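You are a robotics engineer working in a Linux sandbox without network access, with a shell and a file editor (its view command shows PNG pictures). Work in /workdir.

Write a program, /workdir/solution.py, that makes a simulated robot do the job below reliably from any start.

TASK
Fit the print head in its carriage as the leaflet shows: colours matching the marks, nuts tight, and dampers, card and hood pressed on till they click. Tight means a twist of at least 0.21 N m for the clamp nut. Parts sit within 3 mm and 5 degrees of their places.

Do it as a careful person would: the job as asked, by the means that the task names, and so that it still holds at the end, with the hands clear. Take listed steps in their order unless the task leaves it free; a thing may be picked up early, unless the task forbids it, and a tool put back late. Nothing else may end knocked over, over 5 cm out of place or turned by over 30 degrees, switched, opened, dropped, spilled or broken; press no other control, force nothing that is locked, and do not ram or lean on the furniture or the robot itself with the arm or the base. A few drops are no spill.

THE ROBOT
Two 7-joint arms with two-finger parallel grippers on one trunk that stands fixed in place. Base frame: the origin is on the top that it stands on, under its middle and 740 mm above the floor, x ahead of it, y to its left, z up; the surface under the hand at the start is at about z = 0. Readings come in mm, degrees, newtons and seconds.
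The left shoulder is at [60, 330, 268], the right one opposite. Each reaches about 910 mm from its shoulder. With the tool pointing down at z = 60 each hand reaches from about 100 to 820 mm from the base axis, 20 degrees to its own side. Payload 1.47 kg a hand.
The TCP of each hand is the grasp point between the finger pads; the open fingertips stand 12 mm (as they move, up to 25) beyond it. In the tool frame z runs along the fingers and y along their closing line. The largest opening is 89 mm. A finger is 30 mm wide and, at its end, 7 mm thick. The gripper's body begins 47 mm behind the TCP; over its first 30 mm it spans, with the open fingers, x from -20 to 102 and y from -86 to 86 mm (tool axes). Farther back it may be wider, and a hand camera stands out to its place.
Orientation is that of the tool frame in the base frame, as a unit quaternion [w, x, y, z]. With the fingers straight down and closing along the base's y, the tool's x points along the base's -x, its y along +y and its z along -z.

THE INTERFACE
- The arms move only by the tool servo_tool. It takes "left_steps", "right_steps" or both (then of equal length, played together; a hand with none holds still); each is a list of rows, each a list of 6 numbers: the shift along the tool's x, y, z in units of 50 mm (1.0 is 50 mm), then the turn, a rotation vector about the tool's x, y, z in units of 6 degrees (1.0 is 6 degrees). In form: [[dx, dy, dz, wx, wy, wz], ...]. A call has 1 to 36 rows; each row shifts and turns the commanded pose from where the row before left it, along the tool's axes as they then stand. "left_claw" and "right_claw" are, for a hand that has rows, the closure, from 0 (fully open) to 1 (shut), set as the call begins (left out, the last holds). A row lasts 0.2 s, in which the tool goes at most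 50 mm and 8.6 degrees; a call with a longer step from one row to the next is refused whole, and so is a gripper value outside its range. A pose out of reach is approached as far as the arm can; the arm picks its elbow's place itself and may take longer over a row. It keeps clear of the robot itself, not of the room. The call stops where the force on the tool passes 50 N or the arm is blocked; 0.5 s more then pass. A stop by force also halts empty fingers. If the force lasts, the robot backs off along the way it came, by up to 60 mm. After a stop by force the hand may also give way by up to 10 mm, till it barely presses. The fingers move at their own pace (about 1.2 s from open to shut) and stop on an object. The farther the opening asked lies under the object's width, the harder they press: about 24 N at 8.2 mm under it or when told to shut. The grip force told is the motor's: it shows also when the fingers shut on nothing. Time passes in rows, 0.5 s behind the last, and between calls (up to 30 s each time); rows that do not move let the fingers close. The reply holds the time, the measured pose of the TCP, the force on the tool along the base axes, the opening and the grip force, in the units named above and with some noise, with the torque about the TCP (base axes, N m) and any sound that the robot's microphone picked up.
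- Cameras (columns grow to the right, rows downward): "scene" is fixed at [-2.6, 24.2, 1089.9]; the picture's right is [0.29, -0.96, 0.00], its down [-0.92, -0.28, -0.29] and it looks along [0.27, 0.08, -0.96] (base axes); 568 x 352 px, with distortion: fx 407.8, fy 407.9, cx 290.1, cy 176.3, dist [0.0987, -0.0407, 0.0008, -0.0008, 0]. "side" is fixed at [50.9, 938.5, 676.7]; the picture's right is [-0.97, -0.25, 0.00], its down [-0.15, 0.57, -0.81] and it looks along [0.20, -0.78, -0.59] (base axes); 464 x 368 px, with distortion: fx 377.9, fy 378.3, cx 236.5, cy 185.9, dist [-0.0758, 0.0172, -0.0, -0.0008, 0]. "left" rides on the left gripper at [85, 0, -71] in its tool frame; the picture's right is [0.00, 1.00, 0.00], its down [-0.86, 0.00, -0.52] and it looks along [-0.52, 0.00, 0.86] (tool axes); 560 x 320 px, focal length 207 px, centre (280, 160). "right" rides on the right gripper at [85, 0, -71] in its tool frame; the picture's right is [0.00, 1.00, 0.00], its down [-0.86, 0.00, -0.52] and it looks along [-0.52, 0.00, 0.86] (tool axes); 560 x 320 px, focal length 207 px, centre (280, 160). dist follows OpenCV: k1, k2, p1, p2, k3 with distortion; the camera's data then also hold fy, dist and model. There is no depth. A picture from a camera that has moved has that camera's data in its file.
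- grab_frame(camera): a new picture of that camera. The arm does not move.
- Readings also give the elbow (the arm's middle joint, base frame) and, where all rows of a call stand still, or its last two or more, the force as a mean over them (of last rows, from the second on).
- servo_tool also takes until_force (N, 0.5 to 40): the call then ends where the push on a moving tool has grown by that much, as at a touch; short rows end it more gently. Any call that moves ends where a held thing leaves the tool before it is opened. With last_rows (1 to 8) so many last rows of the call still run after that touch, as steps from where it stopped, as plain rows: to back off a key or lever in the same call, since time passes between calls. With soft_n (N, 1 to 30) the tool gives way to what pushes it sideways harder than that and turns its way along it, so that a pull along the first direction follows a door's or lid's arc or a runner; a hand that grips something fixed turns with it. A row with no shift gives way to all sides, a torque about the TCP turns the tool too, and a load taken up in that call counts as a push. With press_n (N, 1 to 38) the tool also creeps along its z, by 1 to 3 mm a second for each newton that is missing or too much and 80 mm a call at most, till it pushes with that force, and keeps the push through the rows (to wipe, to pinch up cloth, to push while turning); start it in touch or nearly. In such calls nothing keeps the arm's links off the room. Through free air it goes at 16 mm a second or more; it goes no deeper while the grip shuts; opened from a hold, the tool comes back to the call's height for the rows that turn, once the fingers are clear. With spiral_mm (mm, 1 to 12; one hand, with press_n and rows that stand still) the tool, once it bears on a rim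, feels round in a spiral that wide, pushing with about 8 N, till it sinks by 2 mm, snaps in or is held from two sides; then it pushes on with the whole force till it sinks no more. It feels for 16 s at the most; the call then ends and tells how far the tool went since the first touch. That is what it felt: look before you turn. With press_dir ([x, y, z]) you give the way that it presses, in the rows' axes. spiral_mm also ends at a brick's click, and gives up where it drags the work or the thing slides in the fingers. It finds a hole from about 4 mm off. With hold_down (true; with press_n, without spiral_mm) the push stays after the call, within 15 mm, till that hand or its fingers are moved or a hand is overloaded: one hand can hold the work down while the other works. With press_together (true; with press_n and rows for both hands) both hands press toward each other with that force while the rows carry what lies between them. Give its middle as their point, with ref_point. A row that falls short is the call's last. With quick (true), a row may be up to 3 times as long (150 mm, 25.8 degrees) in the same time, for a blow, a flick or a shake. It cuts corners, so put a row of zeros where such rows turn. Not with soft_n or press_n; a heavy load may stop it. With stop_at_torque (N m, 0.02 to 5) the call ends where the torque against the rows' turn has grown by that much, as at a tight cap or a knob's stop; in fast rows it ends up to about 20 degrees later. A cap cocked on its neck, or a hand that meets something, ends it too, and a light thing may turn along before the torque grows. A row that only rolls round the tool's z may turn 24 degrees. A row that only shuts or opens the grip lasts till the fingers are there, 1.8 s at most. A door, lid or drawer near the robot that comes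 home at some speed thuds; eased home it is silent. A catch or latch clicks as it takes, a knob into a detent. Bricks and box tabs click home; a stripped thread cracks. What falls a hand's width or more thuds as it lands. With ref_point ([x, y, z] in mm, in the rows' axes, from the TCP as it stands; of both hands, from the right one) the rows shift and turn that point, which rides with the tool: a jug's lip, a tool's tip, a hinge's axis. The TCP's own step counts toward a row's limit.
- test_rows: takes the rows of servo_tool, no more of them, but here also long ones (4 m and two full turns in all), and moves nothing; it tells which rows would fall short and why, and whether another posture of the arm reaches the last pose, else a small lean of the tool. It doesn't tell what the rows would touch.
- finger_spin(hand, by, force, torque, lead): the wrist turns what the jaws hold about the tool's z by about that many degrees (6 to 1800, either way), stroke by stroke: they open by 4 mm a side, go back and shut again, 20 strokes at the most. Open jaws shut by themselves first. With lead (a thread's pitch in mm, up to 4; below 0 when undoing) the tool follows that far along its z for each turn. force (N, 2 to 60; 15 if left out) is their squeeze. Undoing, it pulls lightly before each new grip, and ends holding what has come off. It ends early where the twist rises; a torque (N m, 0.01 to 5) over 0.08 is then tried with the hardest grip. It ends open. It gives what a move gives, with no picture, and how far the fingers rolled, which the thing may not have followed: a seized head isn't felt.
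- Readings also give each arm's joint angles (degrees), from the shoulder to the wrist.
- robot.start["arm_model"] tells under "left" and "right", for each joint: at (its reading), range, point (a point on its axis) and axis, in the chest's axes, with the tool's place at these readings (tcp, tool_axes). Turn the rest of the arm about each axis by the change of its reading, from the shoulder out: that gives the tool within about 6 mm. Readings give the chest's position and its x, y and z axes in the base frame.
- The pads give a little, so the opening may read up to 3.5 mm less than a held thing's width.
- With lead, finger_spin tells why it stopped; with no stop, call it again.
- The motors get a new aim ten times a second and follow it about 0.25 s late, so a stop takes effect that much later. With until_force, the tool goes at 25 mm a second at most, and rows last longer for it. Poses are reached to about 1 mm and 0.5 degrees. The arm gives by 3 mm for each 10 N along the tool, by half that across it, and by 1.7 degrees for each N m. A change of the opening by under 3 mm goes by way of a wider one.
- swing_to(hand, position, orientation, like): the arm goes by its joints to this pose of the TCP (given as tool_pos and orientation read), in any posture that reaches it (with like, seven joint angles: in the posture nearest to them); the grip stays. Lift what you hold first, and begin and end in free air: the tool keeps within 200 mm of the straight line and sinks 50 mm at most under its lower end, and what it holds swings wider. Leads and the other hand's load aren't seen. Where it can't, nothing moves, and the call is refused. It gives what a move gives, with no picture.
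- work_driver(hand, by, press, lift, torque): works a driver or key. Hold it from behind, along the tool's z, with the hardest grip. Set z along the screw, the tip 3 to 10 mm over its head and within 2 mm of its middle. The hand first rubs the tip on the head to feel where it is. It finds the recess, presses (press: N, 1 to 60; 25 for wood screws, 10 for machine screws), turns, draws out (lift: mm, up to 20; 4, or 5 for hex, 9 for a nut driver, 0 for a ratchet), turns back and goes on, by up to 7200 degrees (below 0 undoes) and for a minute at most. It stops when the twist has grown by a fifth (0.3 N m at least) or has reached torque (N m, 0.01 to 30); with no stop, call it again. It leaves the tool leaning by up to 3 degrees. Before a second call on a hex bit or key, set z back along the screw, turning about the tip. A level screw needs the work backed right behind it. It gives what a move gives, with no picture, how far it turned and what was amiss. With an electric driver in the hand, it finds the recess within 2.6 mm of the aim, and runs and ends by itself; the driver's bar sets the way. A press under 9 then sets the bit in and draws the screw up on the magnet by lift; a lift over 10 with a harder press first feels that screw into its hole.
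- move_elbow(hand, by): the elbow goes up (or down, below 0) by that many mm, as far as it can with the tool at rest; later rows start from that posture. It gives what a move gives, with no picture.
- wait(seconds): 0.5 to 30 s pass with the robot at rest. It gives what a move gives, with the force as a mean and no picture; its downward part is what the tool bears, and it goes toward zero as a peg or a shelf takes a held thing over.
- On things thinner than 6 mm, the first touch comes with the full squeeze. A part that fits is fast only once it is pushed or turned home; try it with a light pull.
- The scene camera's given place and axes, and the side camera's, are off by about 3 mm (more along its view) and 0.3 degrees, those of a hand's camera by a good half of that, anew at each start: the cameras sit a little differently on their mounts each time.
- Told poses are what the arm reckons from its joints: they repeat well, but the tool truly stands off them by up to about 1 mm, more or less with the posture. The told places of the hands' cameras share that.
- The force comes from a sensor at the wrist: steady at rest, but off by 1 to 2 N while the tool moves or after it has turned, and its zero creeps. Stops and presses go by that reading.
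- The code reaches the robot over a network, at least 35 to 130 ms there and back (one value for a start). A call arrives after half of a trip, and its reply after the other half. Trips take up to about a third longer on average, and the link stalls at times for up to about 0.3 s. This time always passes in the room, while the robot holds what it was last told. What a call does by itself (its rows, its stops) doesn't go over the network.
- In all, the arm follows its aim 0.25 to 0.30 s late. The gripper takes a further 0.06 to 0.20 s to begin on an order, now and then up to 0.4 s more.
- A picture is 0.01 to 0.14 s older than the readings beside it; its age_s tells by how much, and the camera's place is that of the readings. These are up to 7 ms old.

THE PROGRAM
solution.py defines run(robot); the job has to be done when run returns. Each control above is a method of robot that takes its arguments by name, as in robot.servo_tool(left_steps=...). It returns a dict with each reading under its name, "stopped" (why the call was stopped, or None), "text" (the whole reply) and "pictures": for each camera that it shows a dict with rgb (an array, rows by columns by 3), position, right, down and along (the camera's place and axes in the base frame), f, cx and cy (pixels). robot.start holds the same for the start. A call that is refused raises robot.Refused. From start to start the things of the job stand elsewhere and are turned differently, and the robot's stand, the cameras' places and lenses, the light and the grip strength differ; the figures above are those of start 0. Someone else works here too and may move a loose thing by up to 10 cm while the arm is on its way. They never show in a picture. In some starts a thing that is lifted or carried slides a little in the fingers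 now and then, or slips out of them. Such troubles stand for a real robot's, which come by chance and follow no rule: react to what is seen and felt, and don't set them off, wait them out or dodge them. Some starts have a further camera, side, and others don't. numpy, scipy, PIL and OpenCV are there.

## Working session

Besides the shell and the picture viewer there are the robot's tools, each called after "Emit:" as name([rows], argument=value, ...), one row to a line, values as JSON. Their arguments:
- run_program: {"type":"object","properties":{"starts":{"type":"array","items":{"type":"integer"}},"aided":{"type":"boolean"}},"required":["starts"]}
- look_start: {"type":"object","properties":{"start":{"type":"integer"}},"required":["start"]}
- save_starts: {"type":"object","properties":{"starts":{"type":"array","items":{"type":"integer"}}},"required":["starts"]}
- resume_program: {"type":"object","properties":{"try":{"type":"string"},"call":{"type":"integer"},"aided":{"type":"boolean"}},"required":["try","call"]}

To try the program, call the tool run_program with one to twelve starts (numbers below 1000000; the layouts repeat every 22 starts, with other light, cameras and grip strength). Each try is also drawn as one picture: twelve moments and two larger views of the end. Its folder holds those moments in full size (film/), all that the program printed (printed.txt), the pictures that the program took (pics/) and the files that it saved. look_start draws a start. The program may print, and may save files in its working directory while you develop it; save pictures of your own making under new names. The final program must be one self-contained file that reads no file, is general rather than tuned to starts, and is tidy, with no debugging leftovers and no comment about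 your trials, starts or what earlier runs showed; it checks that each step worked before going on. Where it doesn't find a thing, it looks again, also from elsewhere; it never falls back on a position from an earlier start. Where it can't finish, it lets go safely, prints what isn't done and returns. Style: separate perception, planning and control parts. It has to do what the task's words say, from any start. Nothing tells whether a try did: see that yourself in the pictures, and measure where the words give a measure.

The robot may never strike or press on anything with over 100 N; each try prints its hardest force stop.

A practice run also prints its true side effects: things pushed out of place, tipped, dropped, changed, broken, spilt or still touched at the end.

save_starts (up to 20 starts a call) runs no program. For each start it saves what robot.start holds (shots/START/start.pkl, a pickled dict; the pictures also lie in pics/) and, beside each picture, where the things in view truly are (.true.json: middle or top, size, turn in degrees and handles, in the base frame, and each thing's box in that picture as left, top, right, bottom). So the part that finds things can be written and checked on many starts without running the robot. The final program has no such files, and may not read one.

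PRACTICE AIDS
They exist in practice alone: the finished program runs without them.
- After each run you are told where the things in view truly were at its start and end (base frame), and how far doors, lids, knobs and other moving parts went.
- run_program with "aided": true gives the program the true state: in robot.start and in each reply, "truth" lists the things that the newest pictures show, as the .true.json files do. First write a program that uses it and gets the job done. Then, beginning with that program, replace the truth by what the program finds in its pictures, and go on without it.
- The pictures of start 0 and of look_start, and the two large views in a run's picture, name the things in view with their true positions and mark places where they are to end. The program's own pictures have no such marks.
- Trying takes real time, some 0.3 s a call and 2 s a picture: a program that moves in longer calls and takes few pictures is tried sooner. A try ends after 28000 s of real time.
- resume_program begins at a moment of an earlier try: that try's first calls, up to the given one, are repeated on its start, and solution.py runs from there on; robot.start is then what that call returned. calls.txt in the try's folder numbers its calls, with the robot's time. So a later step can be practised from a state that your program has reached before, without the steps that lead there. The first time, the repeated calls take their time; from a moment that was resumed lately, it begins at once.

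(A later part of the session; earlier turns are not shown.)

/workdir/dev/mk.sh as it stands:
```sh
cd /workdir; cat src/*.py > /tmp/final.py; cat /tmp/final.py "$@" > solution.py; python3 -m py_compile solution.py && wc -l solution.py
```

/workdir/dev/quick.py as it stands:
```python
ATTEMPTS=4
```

```bash
cd /workdir && cat src/20_view.py src/22_search.py
```

```text
# ======================================================================================
# Perception
# ======================================================================================

Sight = namedtuple("Sight", "depth colour paint normal owner glassy")


def bench_colour(rgb):
    """The colour of the bench: of the wide pale areas in a picture, it is the warmest."""
    pixels = rgb.reshape(-1, 3)
    pixels = pixels[(pixels[:, 1] >= 0.45 * np.percentile(pixels[:, 1], 90))]
    tints = np.log((pixels[:, ::2] + 1) / (pixels[:, 1:2] + 1))
    reds, blues = np.arange(-0.1, 0.3, 0.01), np.arange(-0.45, 0.1, 0.01)
    counts = cv2.GaussianBlur(np.histogram2d(*tints.T, bins=(reds, blues))[0], None, 1.2)
    peaks = (counts == cv2.dilate(counts, np.ones((3, 3)))) & (counts > 0.05 * counts.max())
    red, blue = np.unravel_index((peaks * counts * np.exp((reds[1:, None] - blues[1:]) / 0.07)).argmax(), counts.shape)
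    distances = np.linalg.norm(tints - [reds[red] + 0.005, blues[blue] + 0.005], axis=1)
    chosen = distances < distances.min() + 0.03
    red, blue = np.median(tints[chosen], axis=0)
    return np.float32(np.percentile(pixels[chosen, 1], 65) * np.exp([red, 0, blue]))


def even_out(rgb):
    """Scales a picture so that the bench has its own colour everywhere, whatever the light."""
    small = cv2.resize(rgb, None, fx=0.25, fy=0.25, interpolation=cv2.INTER_AREA).astype(np.float32)
    overall = bench_colour(small)
    logs, light = np.log((small + 1) / (overall + 1)), np.zeros_like(small)
    for tint_spread, level_spread, width in ((0.04, 0.3, 14), (0.025, 0.12, 9), (0.02, 0.07, 7)):
        rest = logs - light
        level = rest.mean(2, keepdims=True)
        weight = np.exp(-0.5 * (((rest - level) / tint_spread) ** 2).sum(2) - 0.5 * (level[..., 0] / level_spread) ** 2)
        total = cv2.GaussianBlur(weight, None, width)[..., None] + 0.02
        light += cv2.GaussianBlur(rest * weight[..., None], None, width) / total
    return rgb * cv2.resize(PALETTE[0] / overall * np.exp(-light), rgb.shape[1::-1])


def looks_of(name):
    """The colours that a paint takes in light and shade, and with a sheen on it."""
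    darkest, brightest, sheen, warmth = LIGHTING.get(name, (0.4, 1.2, 60, 1.4))
    shade, sheen, warmth, tint = (axis.reshape(-1, 1) for axis in np.meshgrid(
        np.linspace(darkest, brightest, 60), np.linspace(-sheen / 3, sheen, 12), np.linspace(0, warmth, 4), (0, 0.5, 1)))
    lit = PALETTE[PAINT[name]] * shade * np.minimum(shade, 1) ** (warmth * [-0.11, 0, 0.19])
    colours = np.maximum(lit + sheen * (PALETTE[0] / PALETTE[0].mean()) ** tint, 0)
    return colours * 255 / np.maximum(colours.max(1, keepdims=True), 255)


@functools.lru_cache(maxsize=None)
def match_table():
    """How well each colour, in steps of 3, matches each paint, from 0 to 1."""
    colours = np.indices((86, 86, 86)).reshape(3, -1).T * 3 + 1
    level = colours.mean(1)
    table = np.ones((len(PAINTS), len(colours)), np.float16)
    for name in PAINTS.keys() - {"any", "print"}:
        unlike = np.ones((86, 86, 86), bool)
        unlike[tuple((looks_of(name).T / 3).astype(int))] = False
        spread = 2.5 + 0.016 * level + 0.06 * max(np.ptp(PAINTS[name]) - 40, 0)
        table[PAINT[name]] = np.exp(-0.5 * (3 * distance_transform_edt(unlike).ravel() / spread) ** 2)
    table[PAINT["bench"]] *= np.interp(level / PALETTE[0].mean(), (0.5, 0.7, 0.9), (0.1, 0.5, 1))
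    table[PAINT["print"]] = np.interp(level, (120, 160), (1, 0))
    return table


class View:
    """A picture with its camera; `robot` holds the robot's own bodies as they stood then."""

    def __init__(self, picture, camera=None, mount=np.eye(4), robot=()):
        self.told = np.eye(4)
        axes = np.column_stack([picture["right"], picture["down"], picture["along"]])
        self.told[:3, :3] = Rotation.from_matrix(axes).as_matrix()
        self.told[:3, 3] = picture["position"]
        self.camera, self.pose = camera, self.told @ mount
        self.focal = np.array([picture["f"], picture.get("fy", picture["f"])])
        self.centre = np.array([picture["cx"], picture["cy"]]) - 0.5
        rgb = np.ascontiguousarray(picture["rgb"])
        self.valid = np.ones(rgb.shape[:2], bool)
        if picture.get("dist") is not None:
            lens = np.array([[self.focal[0], 0, self.centre[0]], [0, self.focal[1], self.centre[1]], [0, 0, 1]])
            distortion = np.asarray(picture["dist"], float)
            rgb = cv2.undistort(rgb, lens, distortion)
            self.valid = cv2.undistort(self.valid.astype(np.float32), lens, distortion) > 0.99
        self.rgb = even_out(rgb)
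        self.size = np.array(rgb.shape[1::-1])
        self.robot = [body for body in robot if self.window(body) is not None]

    def codes(self):
        """Each pixel's column in the match table."""
        steps = self.rgb * (85.0 / np.maximum(self.rgb.max(2, keepdims=True), 255))
        return steps.astype(np.int32) @ np.int32([86 * 86, 86, 1])

    def window(self, body, margin=0):
        """Left, top, right and bottom of the part of the picture where a body may show, or None."""
        corners = apply(body.pose, body.shape.corners)
        if (apply(inverse(self.pose), corners)[:, 2] < 1).all():
            return None
        pixels = self.project(corners)
        low = np.maximum(pixels.min(0) - margin, 0).astype(int)
        high = np.minimum(pixels.max(0) + margin + 2, self.size).astype(int)
        return (*low, *high) if (high > low).all() else None

    def near(self, body, others):
        """Those of the other bodies, and of the robot's, that may touch this one in the picture."""
        left, top, right, bottom = self.window(body, 3)
        windows = [(other, self.window(other)) for other in [*others, *self.robot]]
        return [other for other, w in windows if w and w[0] < right and w[2] > left and w[1] < bottom and w[3] > top]

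    @property
    def eye(self):
        return place_of(self.pose)

    def project(self, points):
        local = apply(inverse(self.pose), points)
        return local[..., :2] / np.maximum(local[..., 2:], 1.0) * self.focal + self.centre

    def rays(self, pixels):
        flat = (np.asarray(pixels, float) - self.centre) / self.focal
        return unit(np.concatenate([flat, np.ones_like(flat[..., :1])], axis=-1)) @ self.pose[:3, :3].T

    def on_level(self, pixels, height):
        rays = self.rays(pixels)
        return self.eye + rays * (height - self.eye[2]) / np.minimum(rays[..., 2:], -1e-3)

    def shows(self, pixels, margin=0.0):
        return ((pixels >= margin) & (pixels <= self.size - 1 - margin)).all(-1)

    def sample(self, pixels, image=None):
        """Values at an array of pixel positions with two leading dimensions."""
        return cv2.remap(self.rgb if image is None else image, pixels.astype(np.float32), None,
                         cv2.INTER_LINEAR, borderMode=cv2.BORDER_REPLICATE)

    def expect(self, bodies, pixels):
        """What these pixels would show with these bodies on the bench; owner -1 is the bench."""
        rays = self.rays(pixels)
        count = len(rays)
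        depth, glass = np.full(count, 5000.0), np.full(count, np.inf)
        paint, normal = np.zeros(count, int), np.tile(Z, (count, 1))
        owner, glass_owner = np.full(count, -1), np.full(count, -1)
        for index, (shape, pose) in enumerate(bodies):
            distance, colour, face, pane = shape.cast(apply(inverse(pose), self.eye), rays @ pose[:3, :3])
            closer = distance < depth
            depth[closer], paint[closer], owner[closer] = distance[closer], colour[closer], index
            normal[closer] = face[closer] @ pose[:3, :3].T
            glass_owner[pane < glass] = index
            glass = np.minimum(glass, pane)
        upward = np.clip(normal[:, 2:], -0.5, 1)
        colour = PALETTE[paint] * (np.array([0.7, 0.67, 0.62]) * (1 - upward) + upward)
        glassy = glass < depth
        colour[glassy] = 0.45 * colour[glassy] + 0.55 * PALETTE[PAINT["glass"]]
        owner[glassy] = glass_owner[glassy]
        return Sight(depth, colour, paint, normal, owner, glassy)


class Outline:
    """The edges of one body that a view should show, and where the picture has them."""

    def __init__(self, view, body, others):
        self.view = view
        shape, pose = body
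        eye = apply(inverse(pose), view.eye)
        pixel = norm(eye - shape.middle) / view.focal[0]
        points, tangents = shape.edges(eye, 2.0 ** round(math.log2(max(3 * pixel, norm(shape.high - shape.low) / 70))))
        self.points, self.tangents = points, tangents
        pixels, normals = self.project(pose)
        seen = view.shows(pixels, 3) & (apply(inverse(view.pose) @ pose, points)[:, 2] > 10)
        bodies = [body, *others]
        seen[seen] = view.expect(bodies, pixels[seen]).depth > np.linalg.norm(points[seen] - eye, axis=1) - 0.6
        pixels, normals = pixels[seen], normals[seen]
        before, after = view.expect(bodies, pixels - 0.6 * normals), view.expect(bodies, pixels + 0.6 * normals)
        step = after.colour - before.colour
        self.contrast = np.linalg.norm(step, axis=1)
        keep = (self.contrast > 14) & ((before.owner == 0) | (after.owner == 0))
        keep &= (before.paint != PAINT["any"]) & (after.paint != PAINT["any"])
        self.crease = ((before.paint == after.paint) & (before.glassy == after.glassy))[keep]
        self.glossy = (np.isin(before.paint, GLOSSY) | np.isin(after.paint, GLOSSY))[keep]
        self.points, self.tangents = points[seen][keep], tangents[seen][keep]
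        self.step, self.contrast = unit(step[keep]), self.contrast[keep]
        self.sides = np.stack([before.colour[keep], after.colour[keep]], axis=1)
        self.found, self.normals, self.weights = None, None, None

    def project(self, pose):
        pixels = self.view.project(apply(pose, self.points))
        along = self.view.project(apply(pose, self.points + 0.1 * self.tangents)) - pixels
        return pixels, unit(along[:, ::-1] * [1, -1] + 1e-12)

    def search(self, pose, reach):
        """Finds each edge within `reach` pixels of where this pose puts it."""
        pixels, self.normals = self.project(pose)
        offsets = np.arange(-reach - 1.5, reach + 1.6, 0.5)
        line = pixels[:, None] + offsets[:, None] * self.normals[:, None]
        along = self.normals[:, None, ::-1] * [1, -1]
        profile = sum(self.view.sample(line + k * along) for k in (-1, 0, 1)) / 3
        change = profile[:, 4:] + profile[:, 3:-1] - profile[:, 1:-3] - profile[:, :-4]
        right_way = np.einsum("nkc,nc->nk", change, self.step) / 1.5
        wrong_way = np.sqrt(np.maximum((change ** 2).sum(2) / 1.5 ** 2 - right_way ** 2, 0))
        offsets, middle = offsets[3:-3], right_way[:, 1:-1]
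        peak = (middle >= right_way[:, :-2]) & (middle > right_way[:, 2:])
        strength = np.clip((middle - 0.5 * wrong_way[:, 1:-1] - 3) / (0.4 * self.contrast[:, None] + 4), 0, 1.3) * peak
        strength /= np.maximum(1, middle / (2 * self.contrast[:, None] + 20)) ** 2
        best = (strength * np.exp(-0.5 * (offsets / reach) ** 2)).argmax(1)
        rows = np.arange(len(best))
        a, b, c = (right_way[rows, best + k] for k in range(3))
        fraction = np.clip(0.5 * (a - c) / np.minimum(a - 2 * b + c, -1e-6), -0.5, 0.5)
        self.found = pixels + (offsets[best] + 0.5 * fraction)[:, None] * self.normals
        self.weights = np.minimum(strength[rows, best], 1) * self.worth()

    def worth(self):
        return np.minimum(self.contrast / 60, 1) * np.where(self.crease | self.glossy, 0.4, 1)

    def errors(self, pose, camera=None):
        local = apply(inverse(self.view.pose if camera is None else camera) @ pose, self.points)
        pixels = local[:, :2] / np.maximum(local[:, 2:], 1.0) * self.view.focal + self.view.centre
        return ((pixels - self.found) * self.normals).sum(1)


def robust_solve(errors, weights, values, spreads, scale):
    """Gauss-Newton with outliers weighted down; `spreads` is how far each value may be from zero."""
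    for _ in range(3):
        error = errors(values)
        slopes = np.column_stack([(errors(values + 0.01 * step) - error) / 0.01 for step in np.eye(len(values))])
        weight = weights / (1 + (error / scale) ** 2) ** 2
        prior = 1 / np.asarray(spreads, float) ** 2
        values = values - np.linalg.solve(slopes.T @ (slopes * weight[:, None]) + np.diag(prior),
                                          slopes.T @ (weight * error) + prior * values)
    return values



def refine(views, body, others, spreads, reaches=(5, 3, 2), axes=np.eye(4)):
    """Fits a body's edges to the views. It may shift and turn along these axes by about the spreads.

    Gives the body and the share of its edges that the views bear out.
    """
    pivot = axes.copy()
    pivot[:3, 3] = apply(body.pose, body.shape.middle)
    values, support = np.zeros(6), 0.0

    def posed(values):
        return pivot @ nudge(values) @ inverse(pivot) @ body.pose

    def errors(values):
        pose = posed(values)
        return np.concatenate([outline.errors(pose) for outline in outlines])

    for reach in reaches:
        outlines = outlines_of(views, Body(body.shape, posed(values)), others, reach)
        if not outlines:
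            return body, 0.0
        weights = np.concatenate([outline.weights for outline in outlines])
        values = robust_solve(errors, weights, values, np.maximum(spreads, 1e-3), max(0.7, reach / 2.5))
        support = weights @ np.exp(-0.5 * errors(values) ** 2) / (sum(o.worth().sum() for o in outlines) + 2)
    return Body(body.shape, posed(values)), support


def outlines_of(views, body, others, reach):
    outlines = [Outline(view, body, view.near(body, others)) for view in views if view.window(body)]
    outlines = [outline for outline in outlines if len(outline.points) > 3]
    for outline in outlines:
        outline.search(body.pose, reach)
    return outlines


def calibrate(views, body, body_spreads, mount_spreads):
    """How one camera truly sits on its mount, from its views of a body, and that body's pose."""
    values = np.zeros(12)

    def errors(values):
        pose, mount = body.pose @ nudge(values), nudge(values[6:])
        return np.concatenate([outline.errors(pose, outline.view.told @ mount) for outline in outlines])

    for reach in (8, 6, 4, 3, 2, 2):
        outlines = outlines_of(views, Body(body.shape, body.pose @ nudge(values)), (), reach)
        if not outlines:
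            break
        weights = np.concatenate([outline.weights for outline in outlines])
        values = robust_solve(errors, weights, values, np.maximum([*body_spreads, *mount_spreads], 1e-3),
                              max(0.7, reach / 2.5))
        for view in views:
            view.pose = view.told @ nudge(values[6:])
    return nudge(values[6:]), Body(body.shape, body.pose @ nudge(values))


class Evidence:
    """What is left to explain in a view, or in a window of it, besides the bench and the known bodies."""

    def __init__(self, view, bodies, window=None):
        self.view, self.limits = view, window or (0, 0, *view.size)
        left, top, right, bottom = self.limits
        self.depth = np.zeros(view.valid.shape, np.float32)
        self.depth[top + 1:bottom - 1, left + 1:right - 1] = 5000
        self.depth *= view.valid
        self.bench = match_table()[0][view.codes].astype(np.float32)
        self.explained, self.dark = self.bench.copy(), np.zeros(view.valid.shape, bool)
        for body in [*view.robot, *bodies]:
            self.add(body)

    def draw(self, body):
        """The rows and columns that a body may cover, and its distances and paints there."""
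        window = self.view.window(body, 2) or (0, 0, 0, 0)
        left, top = np.maximum(window[:2], self.limits[:2])
        right, bottom = np.maximum(np.minimum(window[2:], self.limits[2:]), (left, top))
        pixels = np.stack(np.meshgrid(np.arange(left, right), np.arange(top, bottom)), axis=-1)
        rays = self.view.rays(pixels.reshape(-1, 2)) @ body.pose[:3, :3]
        depth, paint, _, glass = body.shape.cast(apply(inverse(body.pose), self.view.eye), rays)
        paint[glass < depth] = PAINT["glass"]
        size = pixels.shape[:2]
        return np.s_[top:bottom, left:right], np.minimum(depth, glass).reshape(size), paint.reshape(size)

    def add(self, body):
        area, depth, paints = self.draw(body)
        closer = depth < self.depth[area]
        self.depth[area][closer], self.dark[area][closer] = depth[closer], np.isin(paints[closer], DARK)
        for paint in np.unique(paints[closer]):
            near = cv2.dilate((closer & (paints == paint)).astype(np.uint8), np.ones((5, 5), np.uint8))
            self.explained[area] = np.maximum(self.explained[area], near * match_table()[paint][self.view.codes[area]])

    def rate(self, shape, poses):
        """For many poses of a shape: how much more of the view it would explain, and how much of it would show."""
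        places, normals, areas, paints = shape.skin
        local = (inverse(self.view.pose) @ poses).astype(np.float32)
        x, y, z = np.moveaxis(local[:, :3, :3] @ places.T + local[:, :3, 3:], 1, 0)
        eyes = -np.einsum("nij,ni->nj", local[:, :3, :3], local[:, :3, 3])
        square = x * x + y * y + z * z
        columns, rows = (np.clip(side / np.maximum(z, 1) * np.float32(focal) + np.float32(centre + 0.5), 0, size - 1)
                         .astype(int) for side, focal, centre, size in
                         zip((x, y), self.view.focal, self.view.centre, self.view.size))
        pixels = rows * self.view.size[0] + columns
        weight = np.maximum(eyes @ normals.T - (places * normals).sum(1), 0) / square * areas.astype(np.float32)
        weight *= square < (self.depth.take(pixels) + 4) ** 2
        gain = match_table()[paints, self.view.codes.take(pixels)] - self.explained.take(pixels)
        return np.array([(weight * gain).sum(1), weight.sum(1)])

    def rate_exactly(self, body):
        """As `rate`, for one pose and pixel by pixel. Black before a dark thing counts for a little."""
        area, depth, paints = self.draw(body)
        shown = depth < self.depth[area] + 4
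        explained = self.explained[area] * np.where(self.dark[area] & np.isin(paints, DARK), 0.65, 1)
        gain = match_table()[paints[shown], self.view.codes[area][shown]] - explained[shown]
        weight = depth[shown] / self.view.focal.prod()
        return np.array([weight @ gain, weight.sum()])

    def from_above(self, places, paints):
        """For a grid of places: unexplained paint of these kinds, bench, and how well each place is seen."""
        unexplained = np.maximum(match_table()[paints].max(0)[self.view.codes] - self.explained, 0)
        layers = self.view.sample(self.view.project(places), np.dstack([unexplained, self.bench, self.depth]))
        distance = np.linalg.norm(places - self.view.eye, axis=-1)
        weight = (distance < layers[..., 2] + 25) * 300 / distance
        return np.array([layers[..., 0] * weight, layers[..., 1] * weight, weight])


def likely_places(evidence, places, paints, width, count):
    """The places of a grid where a patch of these paints, about this wide, lies alone on the bench."""
    paint, bench, weight = sum(each.from_above(places, paints) for each in evidence)
    cell = norm(places[0, 1] - places[0, 0])

    def mean(layer, spread):
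        return cv2.GaussianBlur(layer, None, spread / cell) / (cv2.GaussianBlur(weight, None, spread / cell) + 0.1)

    merit = (mean(paint, width / 3) - mean(paint, width)) * np.minimum(mean(bench, width / 2 + 25), 0.45) ** 2
    found = []
    while len(found) < count and merit.max() > 0.002:
        found.append(places[np.unravel_index(merit.argmax(), merit.shape)])
        merit[np.linalg.norm(places - found[-1], axis=-1) < width] = 0
    return found


def shaken(poses, centre, spreads, random):
    """The poses, each shifted and turned at random about the shape's centre, along the base axes."""
    noise = random.normal(size=(len(poses), 6)) * spreads
    result = poses.copy()
    result[:, :3, :3] = Rotation.from_rotvec(noise[:, 3:], degrees=True).as_matrix() @ poses[:, :3, :3]
    result[:, :3, 3] += noise[:, :3] + (poses - result)[:, :3, :3] @ centre
    return result


def best_pose(evidence, shape, poses, spreads, rounds=5):
    """Improves the best of these poses by ever smaller random changes, and gives the very best."""
    random = np.random.default_rng(0)
    for done in range(rounds + 1):
        gains = sum(each.rate(shape, poses) for each in evidence)[0]
        best = poses[np.argsort(-gains)[:max(16 >> done, 3)]]
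        copies = np.repeat(best, 200 // len(best), axis=0)
        poses = np.concatenate([best, shaken(copies, shape.middle, np.multiply(spreads, 0.7 ** done), random)])
    return poses[0]


def scattered(rest, place, radius, count, yaws=(-180, 180)):
    """Random poses of a thing that rests on the bench in this way, near this place."""
    random = np.random.default_rng(0)
    places = np.asarray(place)[:2] + random.normal(size=(count, 2)) * np.divide(radius, 2)
    return flat_poses(places, random.uniform(*yaws, count)) @ rest


def likeness(evidence, body):
    """From -1, where the views show bare bench, to 1, where they show just this body; 0 if it is hidden."""
    gain, weight = sum((each.rate_exactly(body) for each in evidence), np.zeros(2))
    return gain / (weight + 0.3)


Finding = namedtuple("Finding", "body likeness support")
CERTAIN, SURE, LIKELY = 0.62, 0.5, 0.3


def merit_of(finding):
    return np.clip(finding.likeness, 0, 0.6) ** (1 / 3) * finding.support ** (2 / 3)


def grid_of(pose, xs, ys, height, cell=5.0):
    return apply(pose, np.stack(np.meshgrid(np.arange(*xs, cell), np.arange(*ys, cell), [height]), axis=-1)[:, :, 0])


def find_at(evidence, kind, place, others):
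    """The pose of a thing of this kind, flat on the bench near this place, that explains the most."""
    shape, width = SHAPES[kind], KINDS[kind].width
    views, results = [each.view for each in evidence], []
    for lie in KINDS[kind].lies:
        rest = shift(z=max(place[2] - shape.middle[2], 0)) @ resting(shape, lie)
        pose = best_pose(evidence, shape, scattered(rest, place, width / 3.5, int(7 * width)),
                         (width / 20 + 1, width / 20 + 1, 0, 0, 0, 600 / width), rounds=4)
        for half_turn in (0, 180) if kind in ("carriage", "head") or tilt_of(pose) % 180 > 1 else (0,):
            body = Body(shape, about(middle_of(Body(shape, pose)), turn(Z * half_turn)) @ pose)
            results.append((sum(each.rate_exactly(body) for each in evidence)[0] * (0.93 if any(lie) else 1), body))
    results.sort(key=lambda result: -result[0])
    findings = []
    for _, body in results[:2 if kind in ("carriage", "head") else 1]:
        body, support = refine(views, body, others, (3, 3, 0, 0, 0, 5), (3, 2))
        findings.append(Finding(body, likeness(evidence, body), support))
    return max(findings, key=merit_of)


def find_anywhere(evidence, kind, places, others, not_at=()):
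    """The best finding of a thing of this kind over a grid of places, or None."""
    paints = [PAINT[paint] for paint in KINDS[kind].paints]
    findings = []
    for place in likely_places(evidence, places, paints, KINDS[kind].width, 5 + len(not_at)):
        if any(norm(place - wrong) < 25 for wrong in not_at):
            continue
        probe = Body(SHAPES[kind], shift(*place - SHAPES[kind].middle))
        shown = sorted(evidence, key=lambda each: -each.rate(probe.shape, probe.pose[None])[1, 0])
        findings.append(find_at(shown[:4], kind, place, others))
        if merit_of(findings[-1]) > SURE:
            break
    return max(findings, key=merit_of, default=None)


def find_leaflet(evidence, carriage):
    """The leaflet stands behind the carriage and faces it."""
    shape = SHAPES["leaflet"]
    guesses = carriage @ scattered(turn(X * LEAFLET_LEAN), (0, 220), (300, 100), 5000, (-20, 20))
    return Body(LEAFLET_STAND, best_pose(evidence, shape, guesses, (14, 14, 0, 0, 0, 4), rounds=7))


def find_bench(evidence, carriage):
    """How far the bench reaches along the carriage's x and y: to where its colour ends all along a line."""
    span, cell = (-1000, 1000), 10
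    _, bench, weight = sum(each.from_above(grid_of(carriage, span, span, 0, cell), [0]) for each in evidence)
    share, seen, ticks, limits = bench / (weight + 1e-6), weight > 0, np.arange(*span, cell), []
    for axis, side in itertools.product((1, 0), (-1, 1)):
        lines, known = (np.moveaxis(layer, axis, 0)[::side, np.abs(ticks) < 400] for layer in (share, seen))
        known = known[:-3] & known[3:]
        drop = ((lines[:-3] - lines[3:]) * known).sum(1) / (known.sum(1) + 10) * (side * ticks[::side][:-3] > 280)
        limits.append(ticks[::side][drop.argmax()] if drop.max() > 0.2 else side * 800)
    return limits[:2], limits[2:]
```

```bash
cd /workdir && cat dev/lib.py dev/pics.py dev/fitshape.py dev/collect.py; cat runs/009_start3/printed.txt | head -40; cat dev/x_keepout.py
```

```text
import pickle,sys,glob,time,json
import numpy as np
np.set_printoptions(precision=2,suppress=True,linewidth=170)
def load_src(upto='99'):
    for f in sorted(glob.glob('/workdir/src/*.py')):
        if f.split('/')[-1][:2]<=upto: exec(compile(open(f).read(),f,'exec'),globals())
def toolpose(rd,h):
    T=np.eye(4);q=rd[h+'_orientation'];T[:3,:3]=Rotation.from_quat([*q[1:],q[0]]).as_matrix();T[:3,3]=rd[h+'_tool_pos'];return T
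def grid(ims,cols,name='/workdir/v/m.png'):
    ims=list(ims); H=max(i.shape[0] for i in ims); W=max(i.shape[1] for i in ims)
    ims=[np.pad(i,((0,H-i.shape[0]),(0,W-i.shape[1]),(0,0))) for i in ims]
    while len(ims)%cols: ims.append(ims[0]*0)
    cv2.imwrite(name,np.vstack([np.hstack(ims[i:i+cols]) for i in range(0,len(ims),cols)]))
def bgr(a): return np.ascontiguousarray(np.clip(a,0,255).astype(np.uint8)[:,:,::-1])
def rectify(v,P,ax,ay,xs,ys,sc,step=20,gain=1):
    """image on the plane through P's origin spanned by local axes ax, ay"""
    gx,gy=np.meshgrid(np.arange(xs[0],xs[1],1/sc),np.arange(ys[0],ys[1],1/sc))
    pts=apply(P,gx[...,None]*np.array(ax)+gy[...,None]*np.array(ay)); px=v.project(pts)
    im=bgr(255*(v.sample(px)/255)**(1/gain)*v.shows(px)[...,None]); ov=im.copy()
    for x in range(-(-xs[0]//step)*step,xs[1],step):
        cv2.line(ov,(int((x-xs[0])*sc),0),(int((x-xs[0])*sc),9999),(255,0,0),1)
    for y in range(-(-ys[0]//step)*step,ys[1],step):
        cv2.line(ov,(0,int((y-ys[0])*sc)),(9999,int((y-ys[0])*sc)),(255,0,0),1)
    im=cv2.addWeighted(im,.75,ov,.25,0)
    for x in range(-(-xs[0]//step)*step,xs[1],step): cv2.putText(im,str(x),(int((x-xs[0])*sc)-10,10),0,.33,(0,0,255),1)
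    for y in range(-(-ys[0]//step)*step,ys[1],step): cv2.putText(im,str(y),(0,int((y-ys[0])*sc)+4),0,.33,(0,0,255),1)
    return im
def start(k): return pickle.load(open(f'/workdir/shots/{k}/start.pkl','rb'))
def overlay(v,bodies,sc=1.5,col=(0,0,255)):
    W,H=int(v.size[0]*sc),int(v.size[1]*sc); gx,gy=np.meshgrid(np.arange(W),np.arange(H))
    own=v.expect(bodies,np.c_[(gx.ravel()+.5)/sc-.5,(gy.ravel()+.5)/sc-.5]).owner.reshape(H,W)
    im=cv2.resize(bgr(v.rgb*.85),(W,H),interpolation=cv2.INTER_CUBIC)
    e=(own!=np.roll(own,1,0))|(own!=np.roll(own,1,1)); im[e]=col; return im
def linkages(s): return {h:Linkage(s['arm_model'][h],s['chest position']) for h in('left','right')}
TN={'print head':'head','clamp frame':'frame','clamp nut':'nut 1','clamp nut2':'nut 2','driver card':'card','damper hood':'hood','print head leaflet':'leaflet','peg board':'peg board'}
def truth_of(k):
    sys.path.insert(0,'/workdir/dev'); from lay import layout
    return {TN.get(n,n.split()[0]):t for n,t in layout(k%22).items()}
def terr(T,n,b):
    c=[t for m,t in T.items() if kind_of(m)==kind_of(n)]
    if not c: return 0,0,0
    t=min(c,key=lambda t:norm(t['centre']-middle_of(b)))
    dy=0 if kind_of(n)=='nut' or t['tilt']>45 else wrap(yaw_of(b.pose)-t['yaw']+(90 if n in INKS and t['size'][0]>t['size'][1] else 0),360 if n=='head' else 180)
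    return norm(t['centre']-middle_of(b)),dy,tilt_of(b.pose)-t['tilt']
_K=None
def load_cases(pat): return [c for f in sorted(glob.glob(f'/workdir/runs/{pat}/cases.pkl')) for c in pickle.load(open(f,'rb'))]
def case_views(c):
    global _K; _K=_K or linkages(start(0))
    return [View(r['picture'],r['camera'],c['mounts'][r['camera']],[*POLE,*(b for h,(q,o,T) in r['arms'].items() for b in _K[h].bodies(q,o)[:-2]+hand_bodies(T,o))]) for r in c['views']]
def case_scene(c):
    s=Scene(); s.things={n:Body(LEAFLET_STAND if n=='leaflet' else SHAPES[kind_of(n)],p) for n,p in c['things'].items()}; s.fitted=set(c['fitted']); s.bench=c['bench']; return s
def case_eyes(c):
    e=Eyes.__new__(Eyes); e.scene=case_scene(c); e.mounts=c['mounts']; e.phantoms=[]; return e
def edge_pic(v,body,others,size=390,half=None):
    l,t,r,b=v.window(body); c=np.array([l+r,t+b])/2; half=half or max(r-l,b-t)/2+6; sc=size/2/half
    M=np.array([[sc,0,size/2-sc*c[0]],[0,sc,size/2-sc*c[1]]]); im=cv2.warpAffine(bgr(v.rgb),M,(size,size),flags=cv2.INTER_CUBIC)
    for o in outlines_of([v],body,others,2):
        for p in o.project(body.pose)[0]: cv2.circle(im,tuple((M@[*p,1]*8).astype(int)),10,(0,255,0),-1,cv2.LINE_AA,3)
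    return im
exec(open('/workdir/dev/lib.py').read()); import cv2
st,calls=pickle.load(open(glob.glob('/workdir/runs/'+sys.argv[1]+'/rec.pkl')[0],'rb'))
crop=sys.argv[2]=='c'; ims=[]
for n in map(int,sys.argv[3:]):
    p=list(calls[n-1][2]['pictures'].values())[0]; im=bgr(p['rgb'])
    if crop: im=cv2.resize(im[90:290,170:390],None,fx=2.4,fy=2.4,interpolation=cv2.INTER_CUBIC)
    cv2.putText(im,str(n),(4,14),0,.5,(0,0,255),1); ims.append(im)
grid(ims,3 if crop else 2)
exec(open('/workdir/dev/lib.py').read()); load_src('29')
M={'damper':(INKS,dict(sx=14,sy=30,top=34.5,cd=8,ct=39.5,ld=17.5,lz=22),lambda k,p:Shape([block(p['sx'],p['sy'],0,p['top'],k),rod(p['cd'],p['top'],p['ct'],'brass'),block(p['sx']+.2,p['ld'],p['lz']-p['ld']/2,p['lz']+p['ld']/2,'label',axis=0)])),
'nut':(['nut'],dict(d=27,b=7.5,t=20,h=16),lambda k,p:Shape([rod(p['d'],p['b'],p['t'],'orange'),rod(p['h'],0,p['b'],'brass')])),
'card':(['card'],dict(w=50,by=14,bz=10,my=2,tz=30,ty=12,t=46,tw=50,cw=10,cx=15,c0=15,c1=26,cy=4.5),lambda k,p:Shape([block(p['w'],p['by'],0,p['bz'],'green'),block(p['w'],p['my'],p['bz'],p['tz'],'green'),block(p['tw'],p['ty'],p['tz'],p['t'],'green'),*[block(p['cw'],p['cy'],p['c0'],p['c1'],'black',x=x*p['cx']) for x in(-1,0,1)]])),
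'hood':(['hood'],dict(x=121,y=49,ix=115,iy=43,r=7,t=38,gx=120.8,gy=48.8),lambda k,p:Shape([*ring((p['x'],p['y']),(p['ix'],p['iy']),0,p['r'],'black'),block(p['gx'],p['gy'],p['r'],p['t'],'glass')]))}
C=load_cases(sys.argv[1])
for m in sys.argv[2:]:
    kinds,p,mk=M[m]
    cs=[c for c in C if kind_of(c['name']) in kinds and c['what'] in('examine','follow','just_gripped') and c['result'] is not None and abs(c['result'][2,3])<1 and tilt_of(c['result'])<2]
    cs=cs[::len(cs)//24+1]; D=[(kind_of(c['name']),case_views(c),c['result'],case_scene(c).bodies(c['name'])) for c in cs]
    def sc(p):
        S={k:mk(k,p) for k in kinds}; return np.mean([refine(v,Body(S[k],P),o,(1,1,0,0,0,2),(2,2))[1] for k,v,P,o in D])
    best=sc(p); print(m,len(D),round(best,3))
    for st in (1,.5,.5,.25):
        for k in p:
            for d in(st,-st):
                q={**p,k:p[k]+d}; s=sc(q)
                if s>best: best,p=s,q; break
    print(round(best,3),p,flush=True)
# replay a run with ITS OWN solution.py and collect perception cases as plain data
import sys,pickle,numpy as np,io,contextlib
class Stop(Exception): pass
class Play:
    class Refused(Exception): pass
    def __init__(s,st,calls): s.start=st; s.calls=calls; s.i=0
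    def __getattr__(s,name):
        def call(**k):
            if s.i>=len(s.calls) or s.calls[s.i][0]!=name: raise Stop(s.i,name)
            s.i+=1; r=s.calls[s.i-1][2]
            if isinstance(r,str): raise s.Refused(r)
            return r
        return call
for f in sys.argv[1:]:
    G={}; exec(open(f'{f}/solution.py').read(),G); st,calls=pickle.load(open(f'{f}/rec.pkl','rb')); P=Play(st,calls); cases=[]; E=G['Eyes']
    pic=G['Rig'].picture
    def picture(s,c): s.last=pic(s,c); return s.last
    G['Rig'].picture=picture; vw=E.view
    def view(s,c):
        v=vw(s,c); v.raw=dict(n=P.i,camera=c,picture=s.rig.last,arms={a.name:(a.posture,a.opening,a.tool) for a in s.rig.arms}); return v
    E.view=view
    def hook(m):
        fn=getattr(E,m,None)
        def w(s,name,views,*a,**k):
            c=dict(run=f,what=m,name=name,views=[v.raw for v in (views if isinstance(views,list) else [views])],mounts=dict(s.mounts),things={n:b.pose for n,b in s.scene.things.items()},fitted=set(s.scene.fitted),bench=s.scene.bench,held=getattr(a[0],'pose',None) if a else None)
            r=fn(s,name,views,*a,**k); b=s.scene.things.get(name) if m=='examine' else r; c['result']=getattr(b,'pose',None); cases.append(c); return r
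        if fn: setattr(E,m,w)
    for m in('examine','follow','just_gripped','slid','sits'): hook(m)
    with contextlib.redirect_stdout(io.StringIO()):
        try: G['_run'](P)
        except Exception as e: print(f,repr(e),file=sys.stderr)
    pickle.dump(cases,open(f'{f}/cases.pkl','wb'))
def run(robot):
    import re,pickle
    rig=Rig(robot); L,R=rig.arms; out=[]
    L.swing(L.linkage.drawn_up(60,FOLDS[2],0)); L.swing(L.linkage.drawn_up(160,FOLDS[1],0))
    R.swing(R.linkage.drawn_up(45,FOLDS[0],0))
    def rows(poses):
        ch=[inverse(a)@b for a,b in itertools.pairwise(poses)]
        return [np.r_[place_of(c)/50,turn_of(c)/6].tolist() for c in ch]
    for op in (36,72):
        R.open_to(op)
        for cx,cy,th in ((60,330,-80),(60,330,-45),(60,330,-5),(0,0,10),(0,0,-40),(60,-330,60)):
            for rel in (0,30,60,90):
                P=lambda r,z: flat_pose(cx,cy,th)@shift(r,0,z)@turn(Z*(180+rel))@DOWN
                ps,_=R.linkage.postures(P(240,150))
                if not len(ps): continue
                R.swing(R.linkage.drawn_up(45,FOLDS[0],ps[0][6])) if rel==0 else 0
                try: R.swing(ps[0])
                except Mishap: continue
                for z in (23,32,45,80):
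                    rs=np.arange(200,60,-4)[:35]
                    t=robot.test_rows(right_steps=rows([R.aim,P(240,z)]+[P(r,z) for r in rs]))['text']
                    m=re.search(r'short: rows? (\d+)',t)
                    out.append((op,cx,cy,th,rel,z,rs[max(int(m[1])-2,0)] if m else 0,t,L.posture))
    pickle.dump(out,open('ko.pkl','wb'))
```

```bash
cd /workdir && python3 -c "
import pickle,collections
o=pickle.load(open('runs/009_start3/ko.pkl','rb'))
d=collections.defaultdict(list)
for op,cx,cy,th,rel,z,r,t,q in o: d[(cx,cy,th,op,rel)].append(int(r))
for k in sorted(d): print(k,d[k])
print(o[0][7]); print(o[0][8])
"
```

```text
(0, 0, -40, 36, 0) [68, 68, 64, 0]
(0, 0, -40, 36, 30) [76, 76, 72, 0]
(0, 0, -40, 36, 60) [88, 84, 80, 0]
(0, 0, -40, 36, 90) [96, 96, 96, 76]
(0, 0, -40, 72, 0) [68, 68, 64, 0]
(0, 0, -40, 72, 30) [76, 76, 76, 0]
(0, 0, -40, 72, 60) [100, 96, 96, 72]
(0, 0, -40, 72, 90) [108, 108, 104, 88]
(0, 0, 10, 36, 0) [68, 68, 64, 0]
(0, 0, 10, 36, 30) [76, 76, 76, 0]
(0, 0, 10, 36, 60) [88, 84, 80, 0]
(0, 0, 10, 36, 90) [96, 96, 96, 76]
(0, 0, 10, 72, 0) [68, 68, 64, 0]
(0, 0, 10, 72, 30) [76, 76, 76, 0]
(0, 0, 10, 72, 60) [100, 96, 96, 72]
(0, 0, 10, 72, 90) [112, 112, 100, 88]
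(60, -330, 60, 36, 0) [176, 168, 168, 148]
(60, -330, 60, 36, 30) [176, 168, 168, 148]
(60, -330, 60, 36, 60) [176, 168, 168, 148]
(60, -330, 60, 36, 90) [176, 168, 168, 148]
(60, -330, 60, 72, 0) [176, 168, 164, 148]
(60, -330, 60, 72, 30) [176, 168, 168, 148]
(60, -330, 60, 72, 60) [176, 168, 168, 148]
(60, -330, 60, 72, 90) [176, 168, 164, 148]
(60, 330, -80, 36, 0) [116, 116, 116, 120]
(60, 330, -80, 36, 30) [116, 116, 116, 124]
(60, 330, -80, 36, 60) [128, 128, 128, 124]
(60, 330, -80, 36, 90) [132, 132, 132, 128]
(60, 330, -80, 72, 0) [116, 116, 116, 120]
(60, 330, -80, 72, 30) [116, 116, 116, 124]
(60, 330, -80, 72, 60) [136, 136, 128, 124]
(60, 330, -80, 72, 90) [148, 144, 140, 140]
(60, 330, -45, 36, 0) [116, 124, 132, 152]
(60, 330, -45, 36, 30) [112, 124, 136, 152]
(60, 330, -45, 36, 60) [136, 136, 136, 152]
(60, 330, -45, 36, 90) [144, 144, 140, 152]
(60, 330, -45, 72, 0) [120, 120, 136, 152]
(60, 330, -45, 72, 30) [116, 124, 136, 152]
(60, 330, -45, 72, 60) [144, 144, 136, 152]
(60, 330, -45, 72, 90) [156, 156, 144, 152]
(60, 330, -5, 36, 0) [152, 160, 168, 176]
(60, 330, -5, 36, 30) [152, 160, 168, 176]
(60, 330, -5, 36, 60) [152, 160, 168, 176]
(60, 330, -5, 36, 90) [152, 160, 168, 176]
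(60, 330, -5, 72, 0) [152, 160, 168, 176]
(60, 330, -5, 72, 30) [152, 160, 168, 176]
(60, 330, -5, 72, 60) [152, 160, 168, 176]
(60, 330, -5, 72, 90) [160, 160, 168, 176]
right hand would fall short: row 23, 24, 25, 26, 27, 28, 29, 30, 31, 32, 33, 34, 35, 36 (row 23: the arm would meet the other arm; short by 3.0 mm and 0.0 degrees; no clear posture reaches the last pose from here)
[-155.   -35.1   -3.7  132.1   -2.1   82.9    2. ]
```

View /workdir/shots/14/pics/000_scene.png

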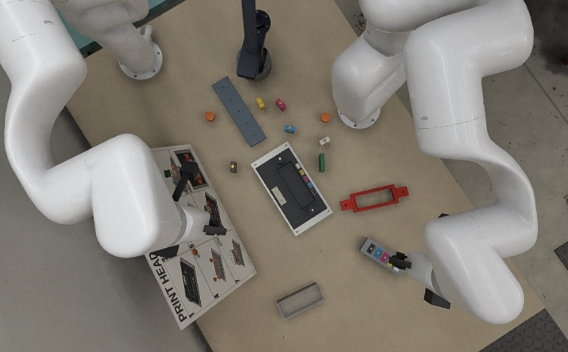

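```bash
cd /workdir && export OMP_NUM_THREADS=1 OPENBLAS_NUM_THREADS=1 && sh dev/mk.sh dev/trace.py dev/quick.py && timeout 500 python3 dev/fake.py 3 2>&1 | tail -8
```

```text
2114 solution.py
Trying again: the fingers missed the frame.
Trying again: the fingers missed the frame.
Trying again: the fingers missed the frame.
Trying again: the fingers missed the frame.
Trying again: the fingers missed the frame.
Trying again: the fingers missed the frame.
Stopped: the frame could not be fitted. Not fitted: frame, nut 1, nut 2, black, cyan, magenta, yellow, white, card, hood.
[[0.1, 0.0, 0.0], [162.3, -39.9, 29.0], [137.0, -48.0, 0.0], [180.9, -48.0, 0.0], [230.6, -40.0, 44.0], [156.9, -40.0, 78.0], [121.3, -40.0, 76.0], [163.3, -40.0, 18.0], [179.5, -40.0, 12.0], [450.3, -16.0, 39.0], [254.9, -48.0, 33.0]] 82.321418557
```

```bash
cd /workdir && cat dev/fake.py
```

```text
# smoke test: kinematic fake robot that renders crude pictures from the program's own models
exec(open('/workdir/dev/t3.py').read().split("if __name__")[0]); load_src('99'); exec(open('/workdir/dev/trace.py').read())
class Fake:
    class Refused(Exception): pass
    def __init__(s,k):
        s.start=start(k); s.rd={a:b for a,b in s.start.items() if a!='pictures'}; s.sc,_=mock(k); s.K=linkages(s.start); s.T={h:toolpose(s.rd,h) for h in s.K}; s.held={}
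        b=s.sc.things['leaflet']; s.sc.things['leaflet']=Body(SHAPES['leaflet'],b.pose)
    def rep(s,**k): return {**s.rd,'stopped':None,'text':'click',**k}
    def put(s,h,T,like=None):
        s.T[h]=T; s.rd[h+'_tool_pos']=place_of(T).tolist(); s.rd[h+'_orientation']=np.roll(Rotation.from_matrix(T[:3,:3]).as_quat(),1).tolist()
        if like is None: ps,_=s.K[h].postures(T); like=ps[np.argmin(effort(ps,s.rd[h+'_joint angles']))]
        s.rd[h+'_joint angles']=list(like)
        if h in s.held: n,p=s.held[h]; s.sc.things[n]=Body(s.sc.things[n].shape,T@p)
    def wait(s,**k): return s.rep()
    def test_rows(s,**k): return {'text':'every row'}
    def swing_to(s,hand,position,orientation,like): s.put(hand,s.K[hand].tool(np.array(like)),like); return s.rep()
    def finger_spin(s,**k): return s.rep(**{'fingers rolled':100,'stopped':'tight'})
    def servo_tool(s,**k):
        h='left' if 'left_steps' in k else 'right'; T=s.T[h]; c=k.get(h+'_claw')
        if c==1:
            n=min(s.sc.loose(),key=lambda n:norm(middle_of(s.sc.things[n])-apply(T,Z*20))); s.held[h]=(n,inverse(T)@s.sc.things[n].pose); s.rd[h+'_opening']=np.ptp(apply(s.held[h][1],s.sc.things[n].shape.points)[:,1])
        elif c is not None: s.held.pop(h,0); s.rd[h+'_opening']=(1-c)*88.9
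        for r in k[h+'_steps']: T=T@nudge(np.array(r)*[50,50,50,6,6,6])
        s.put(h,T)
        if h in s.held:
            n=s.held[h][0]; a,z,_=s.sc.misfit(n,s.sc.things[n].pose); z=z if a<5 else lowest_of(s.sc.things[n])
            if z<-1: s.put(h,shift(z=-z)@T); return s.rep(stopped='touch')
        return s.rep()
    def grab_frame(s,camera):
        p=dict(s.start['pictures'][camera]); p.pop('dist',0)
        if camera in s.K:
            C=s.T[camera]@shift(85,0,-71)@turn((-24.4,-24.4,87.56)); p.update(position=C[:3,3],right=C[:3,0],down=C[:3,1],along=C[:3,2])
        v=View(p); px=np.stack(np.meshgrid(np.arange(v.size[0]),np.arange(v.size[1])),-1)
        im=v.expect(s.sc.bodies(),px.reshape(-1,2)).colour.reshape(*px.shape[:2],3)
        return {'pictures':{camera:{**p,'rgb':cv2.GaussianBlur(im*.8,None,.6).astype(np.uint8)}}}
if __name__=='__main__':
    for k in map(int,sys.argv[1:]):
        f=Fake(k); _run(_Rec(f)); print([np.round(f.sc.misfit(n,f.sc.things[n].pose),1).tolist() for n in SEATS],time.process_time()); open('/tmp/fake.txt','w').write('\n'.join(_LOG))
```

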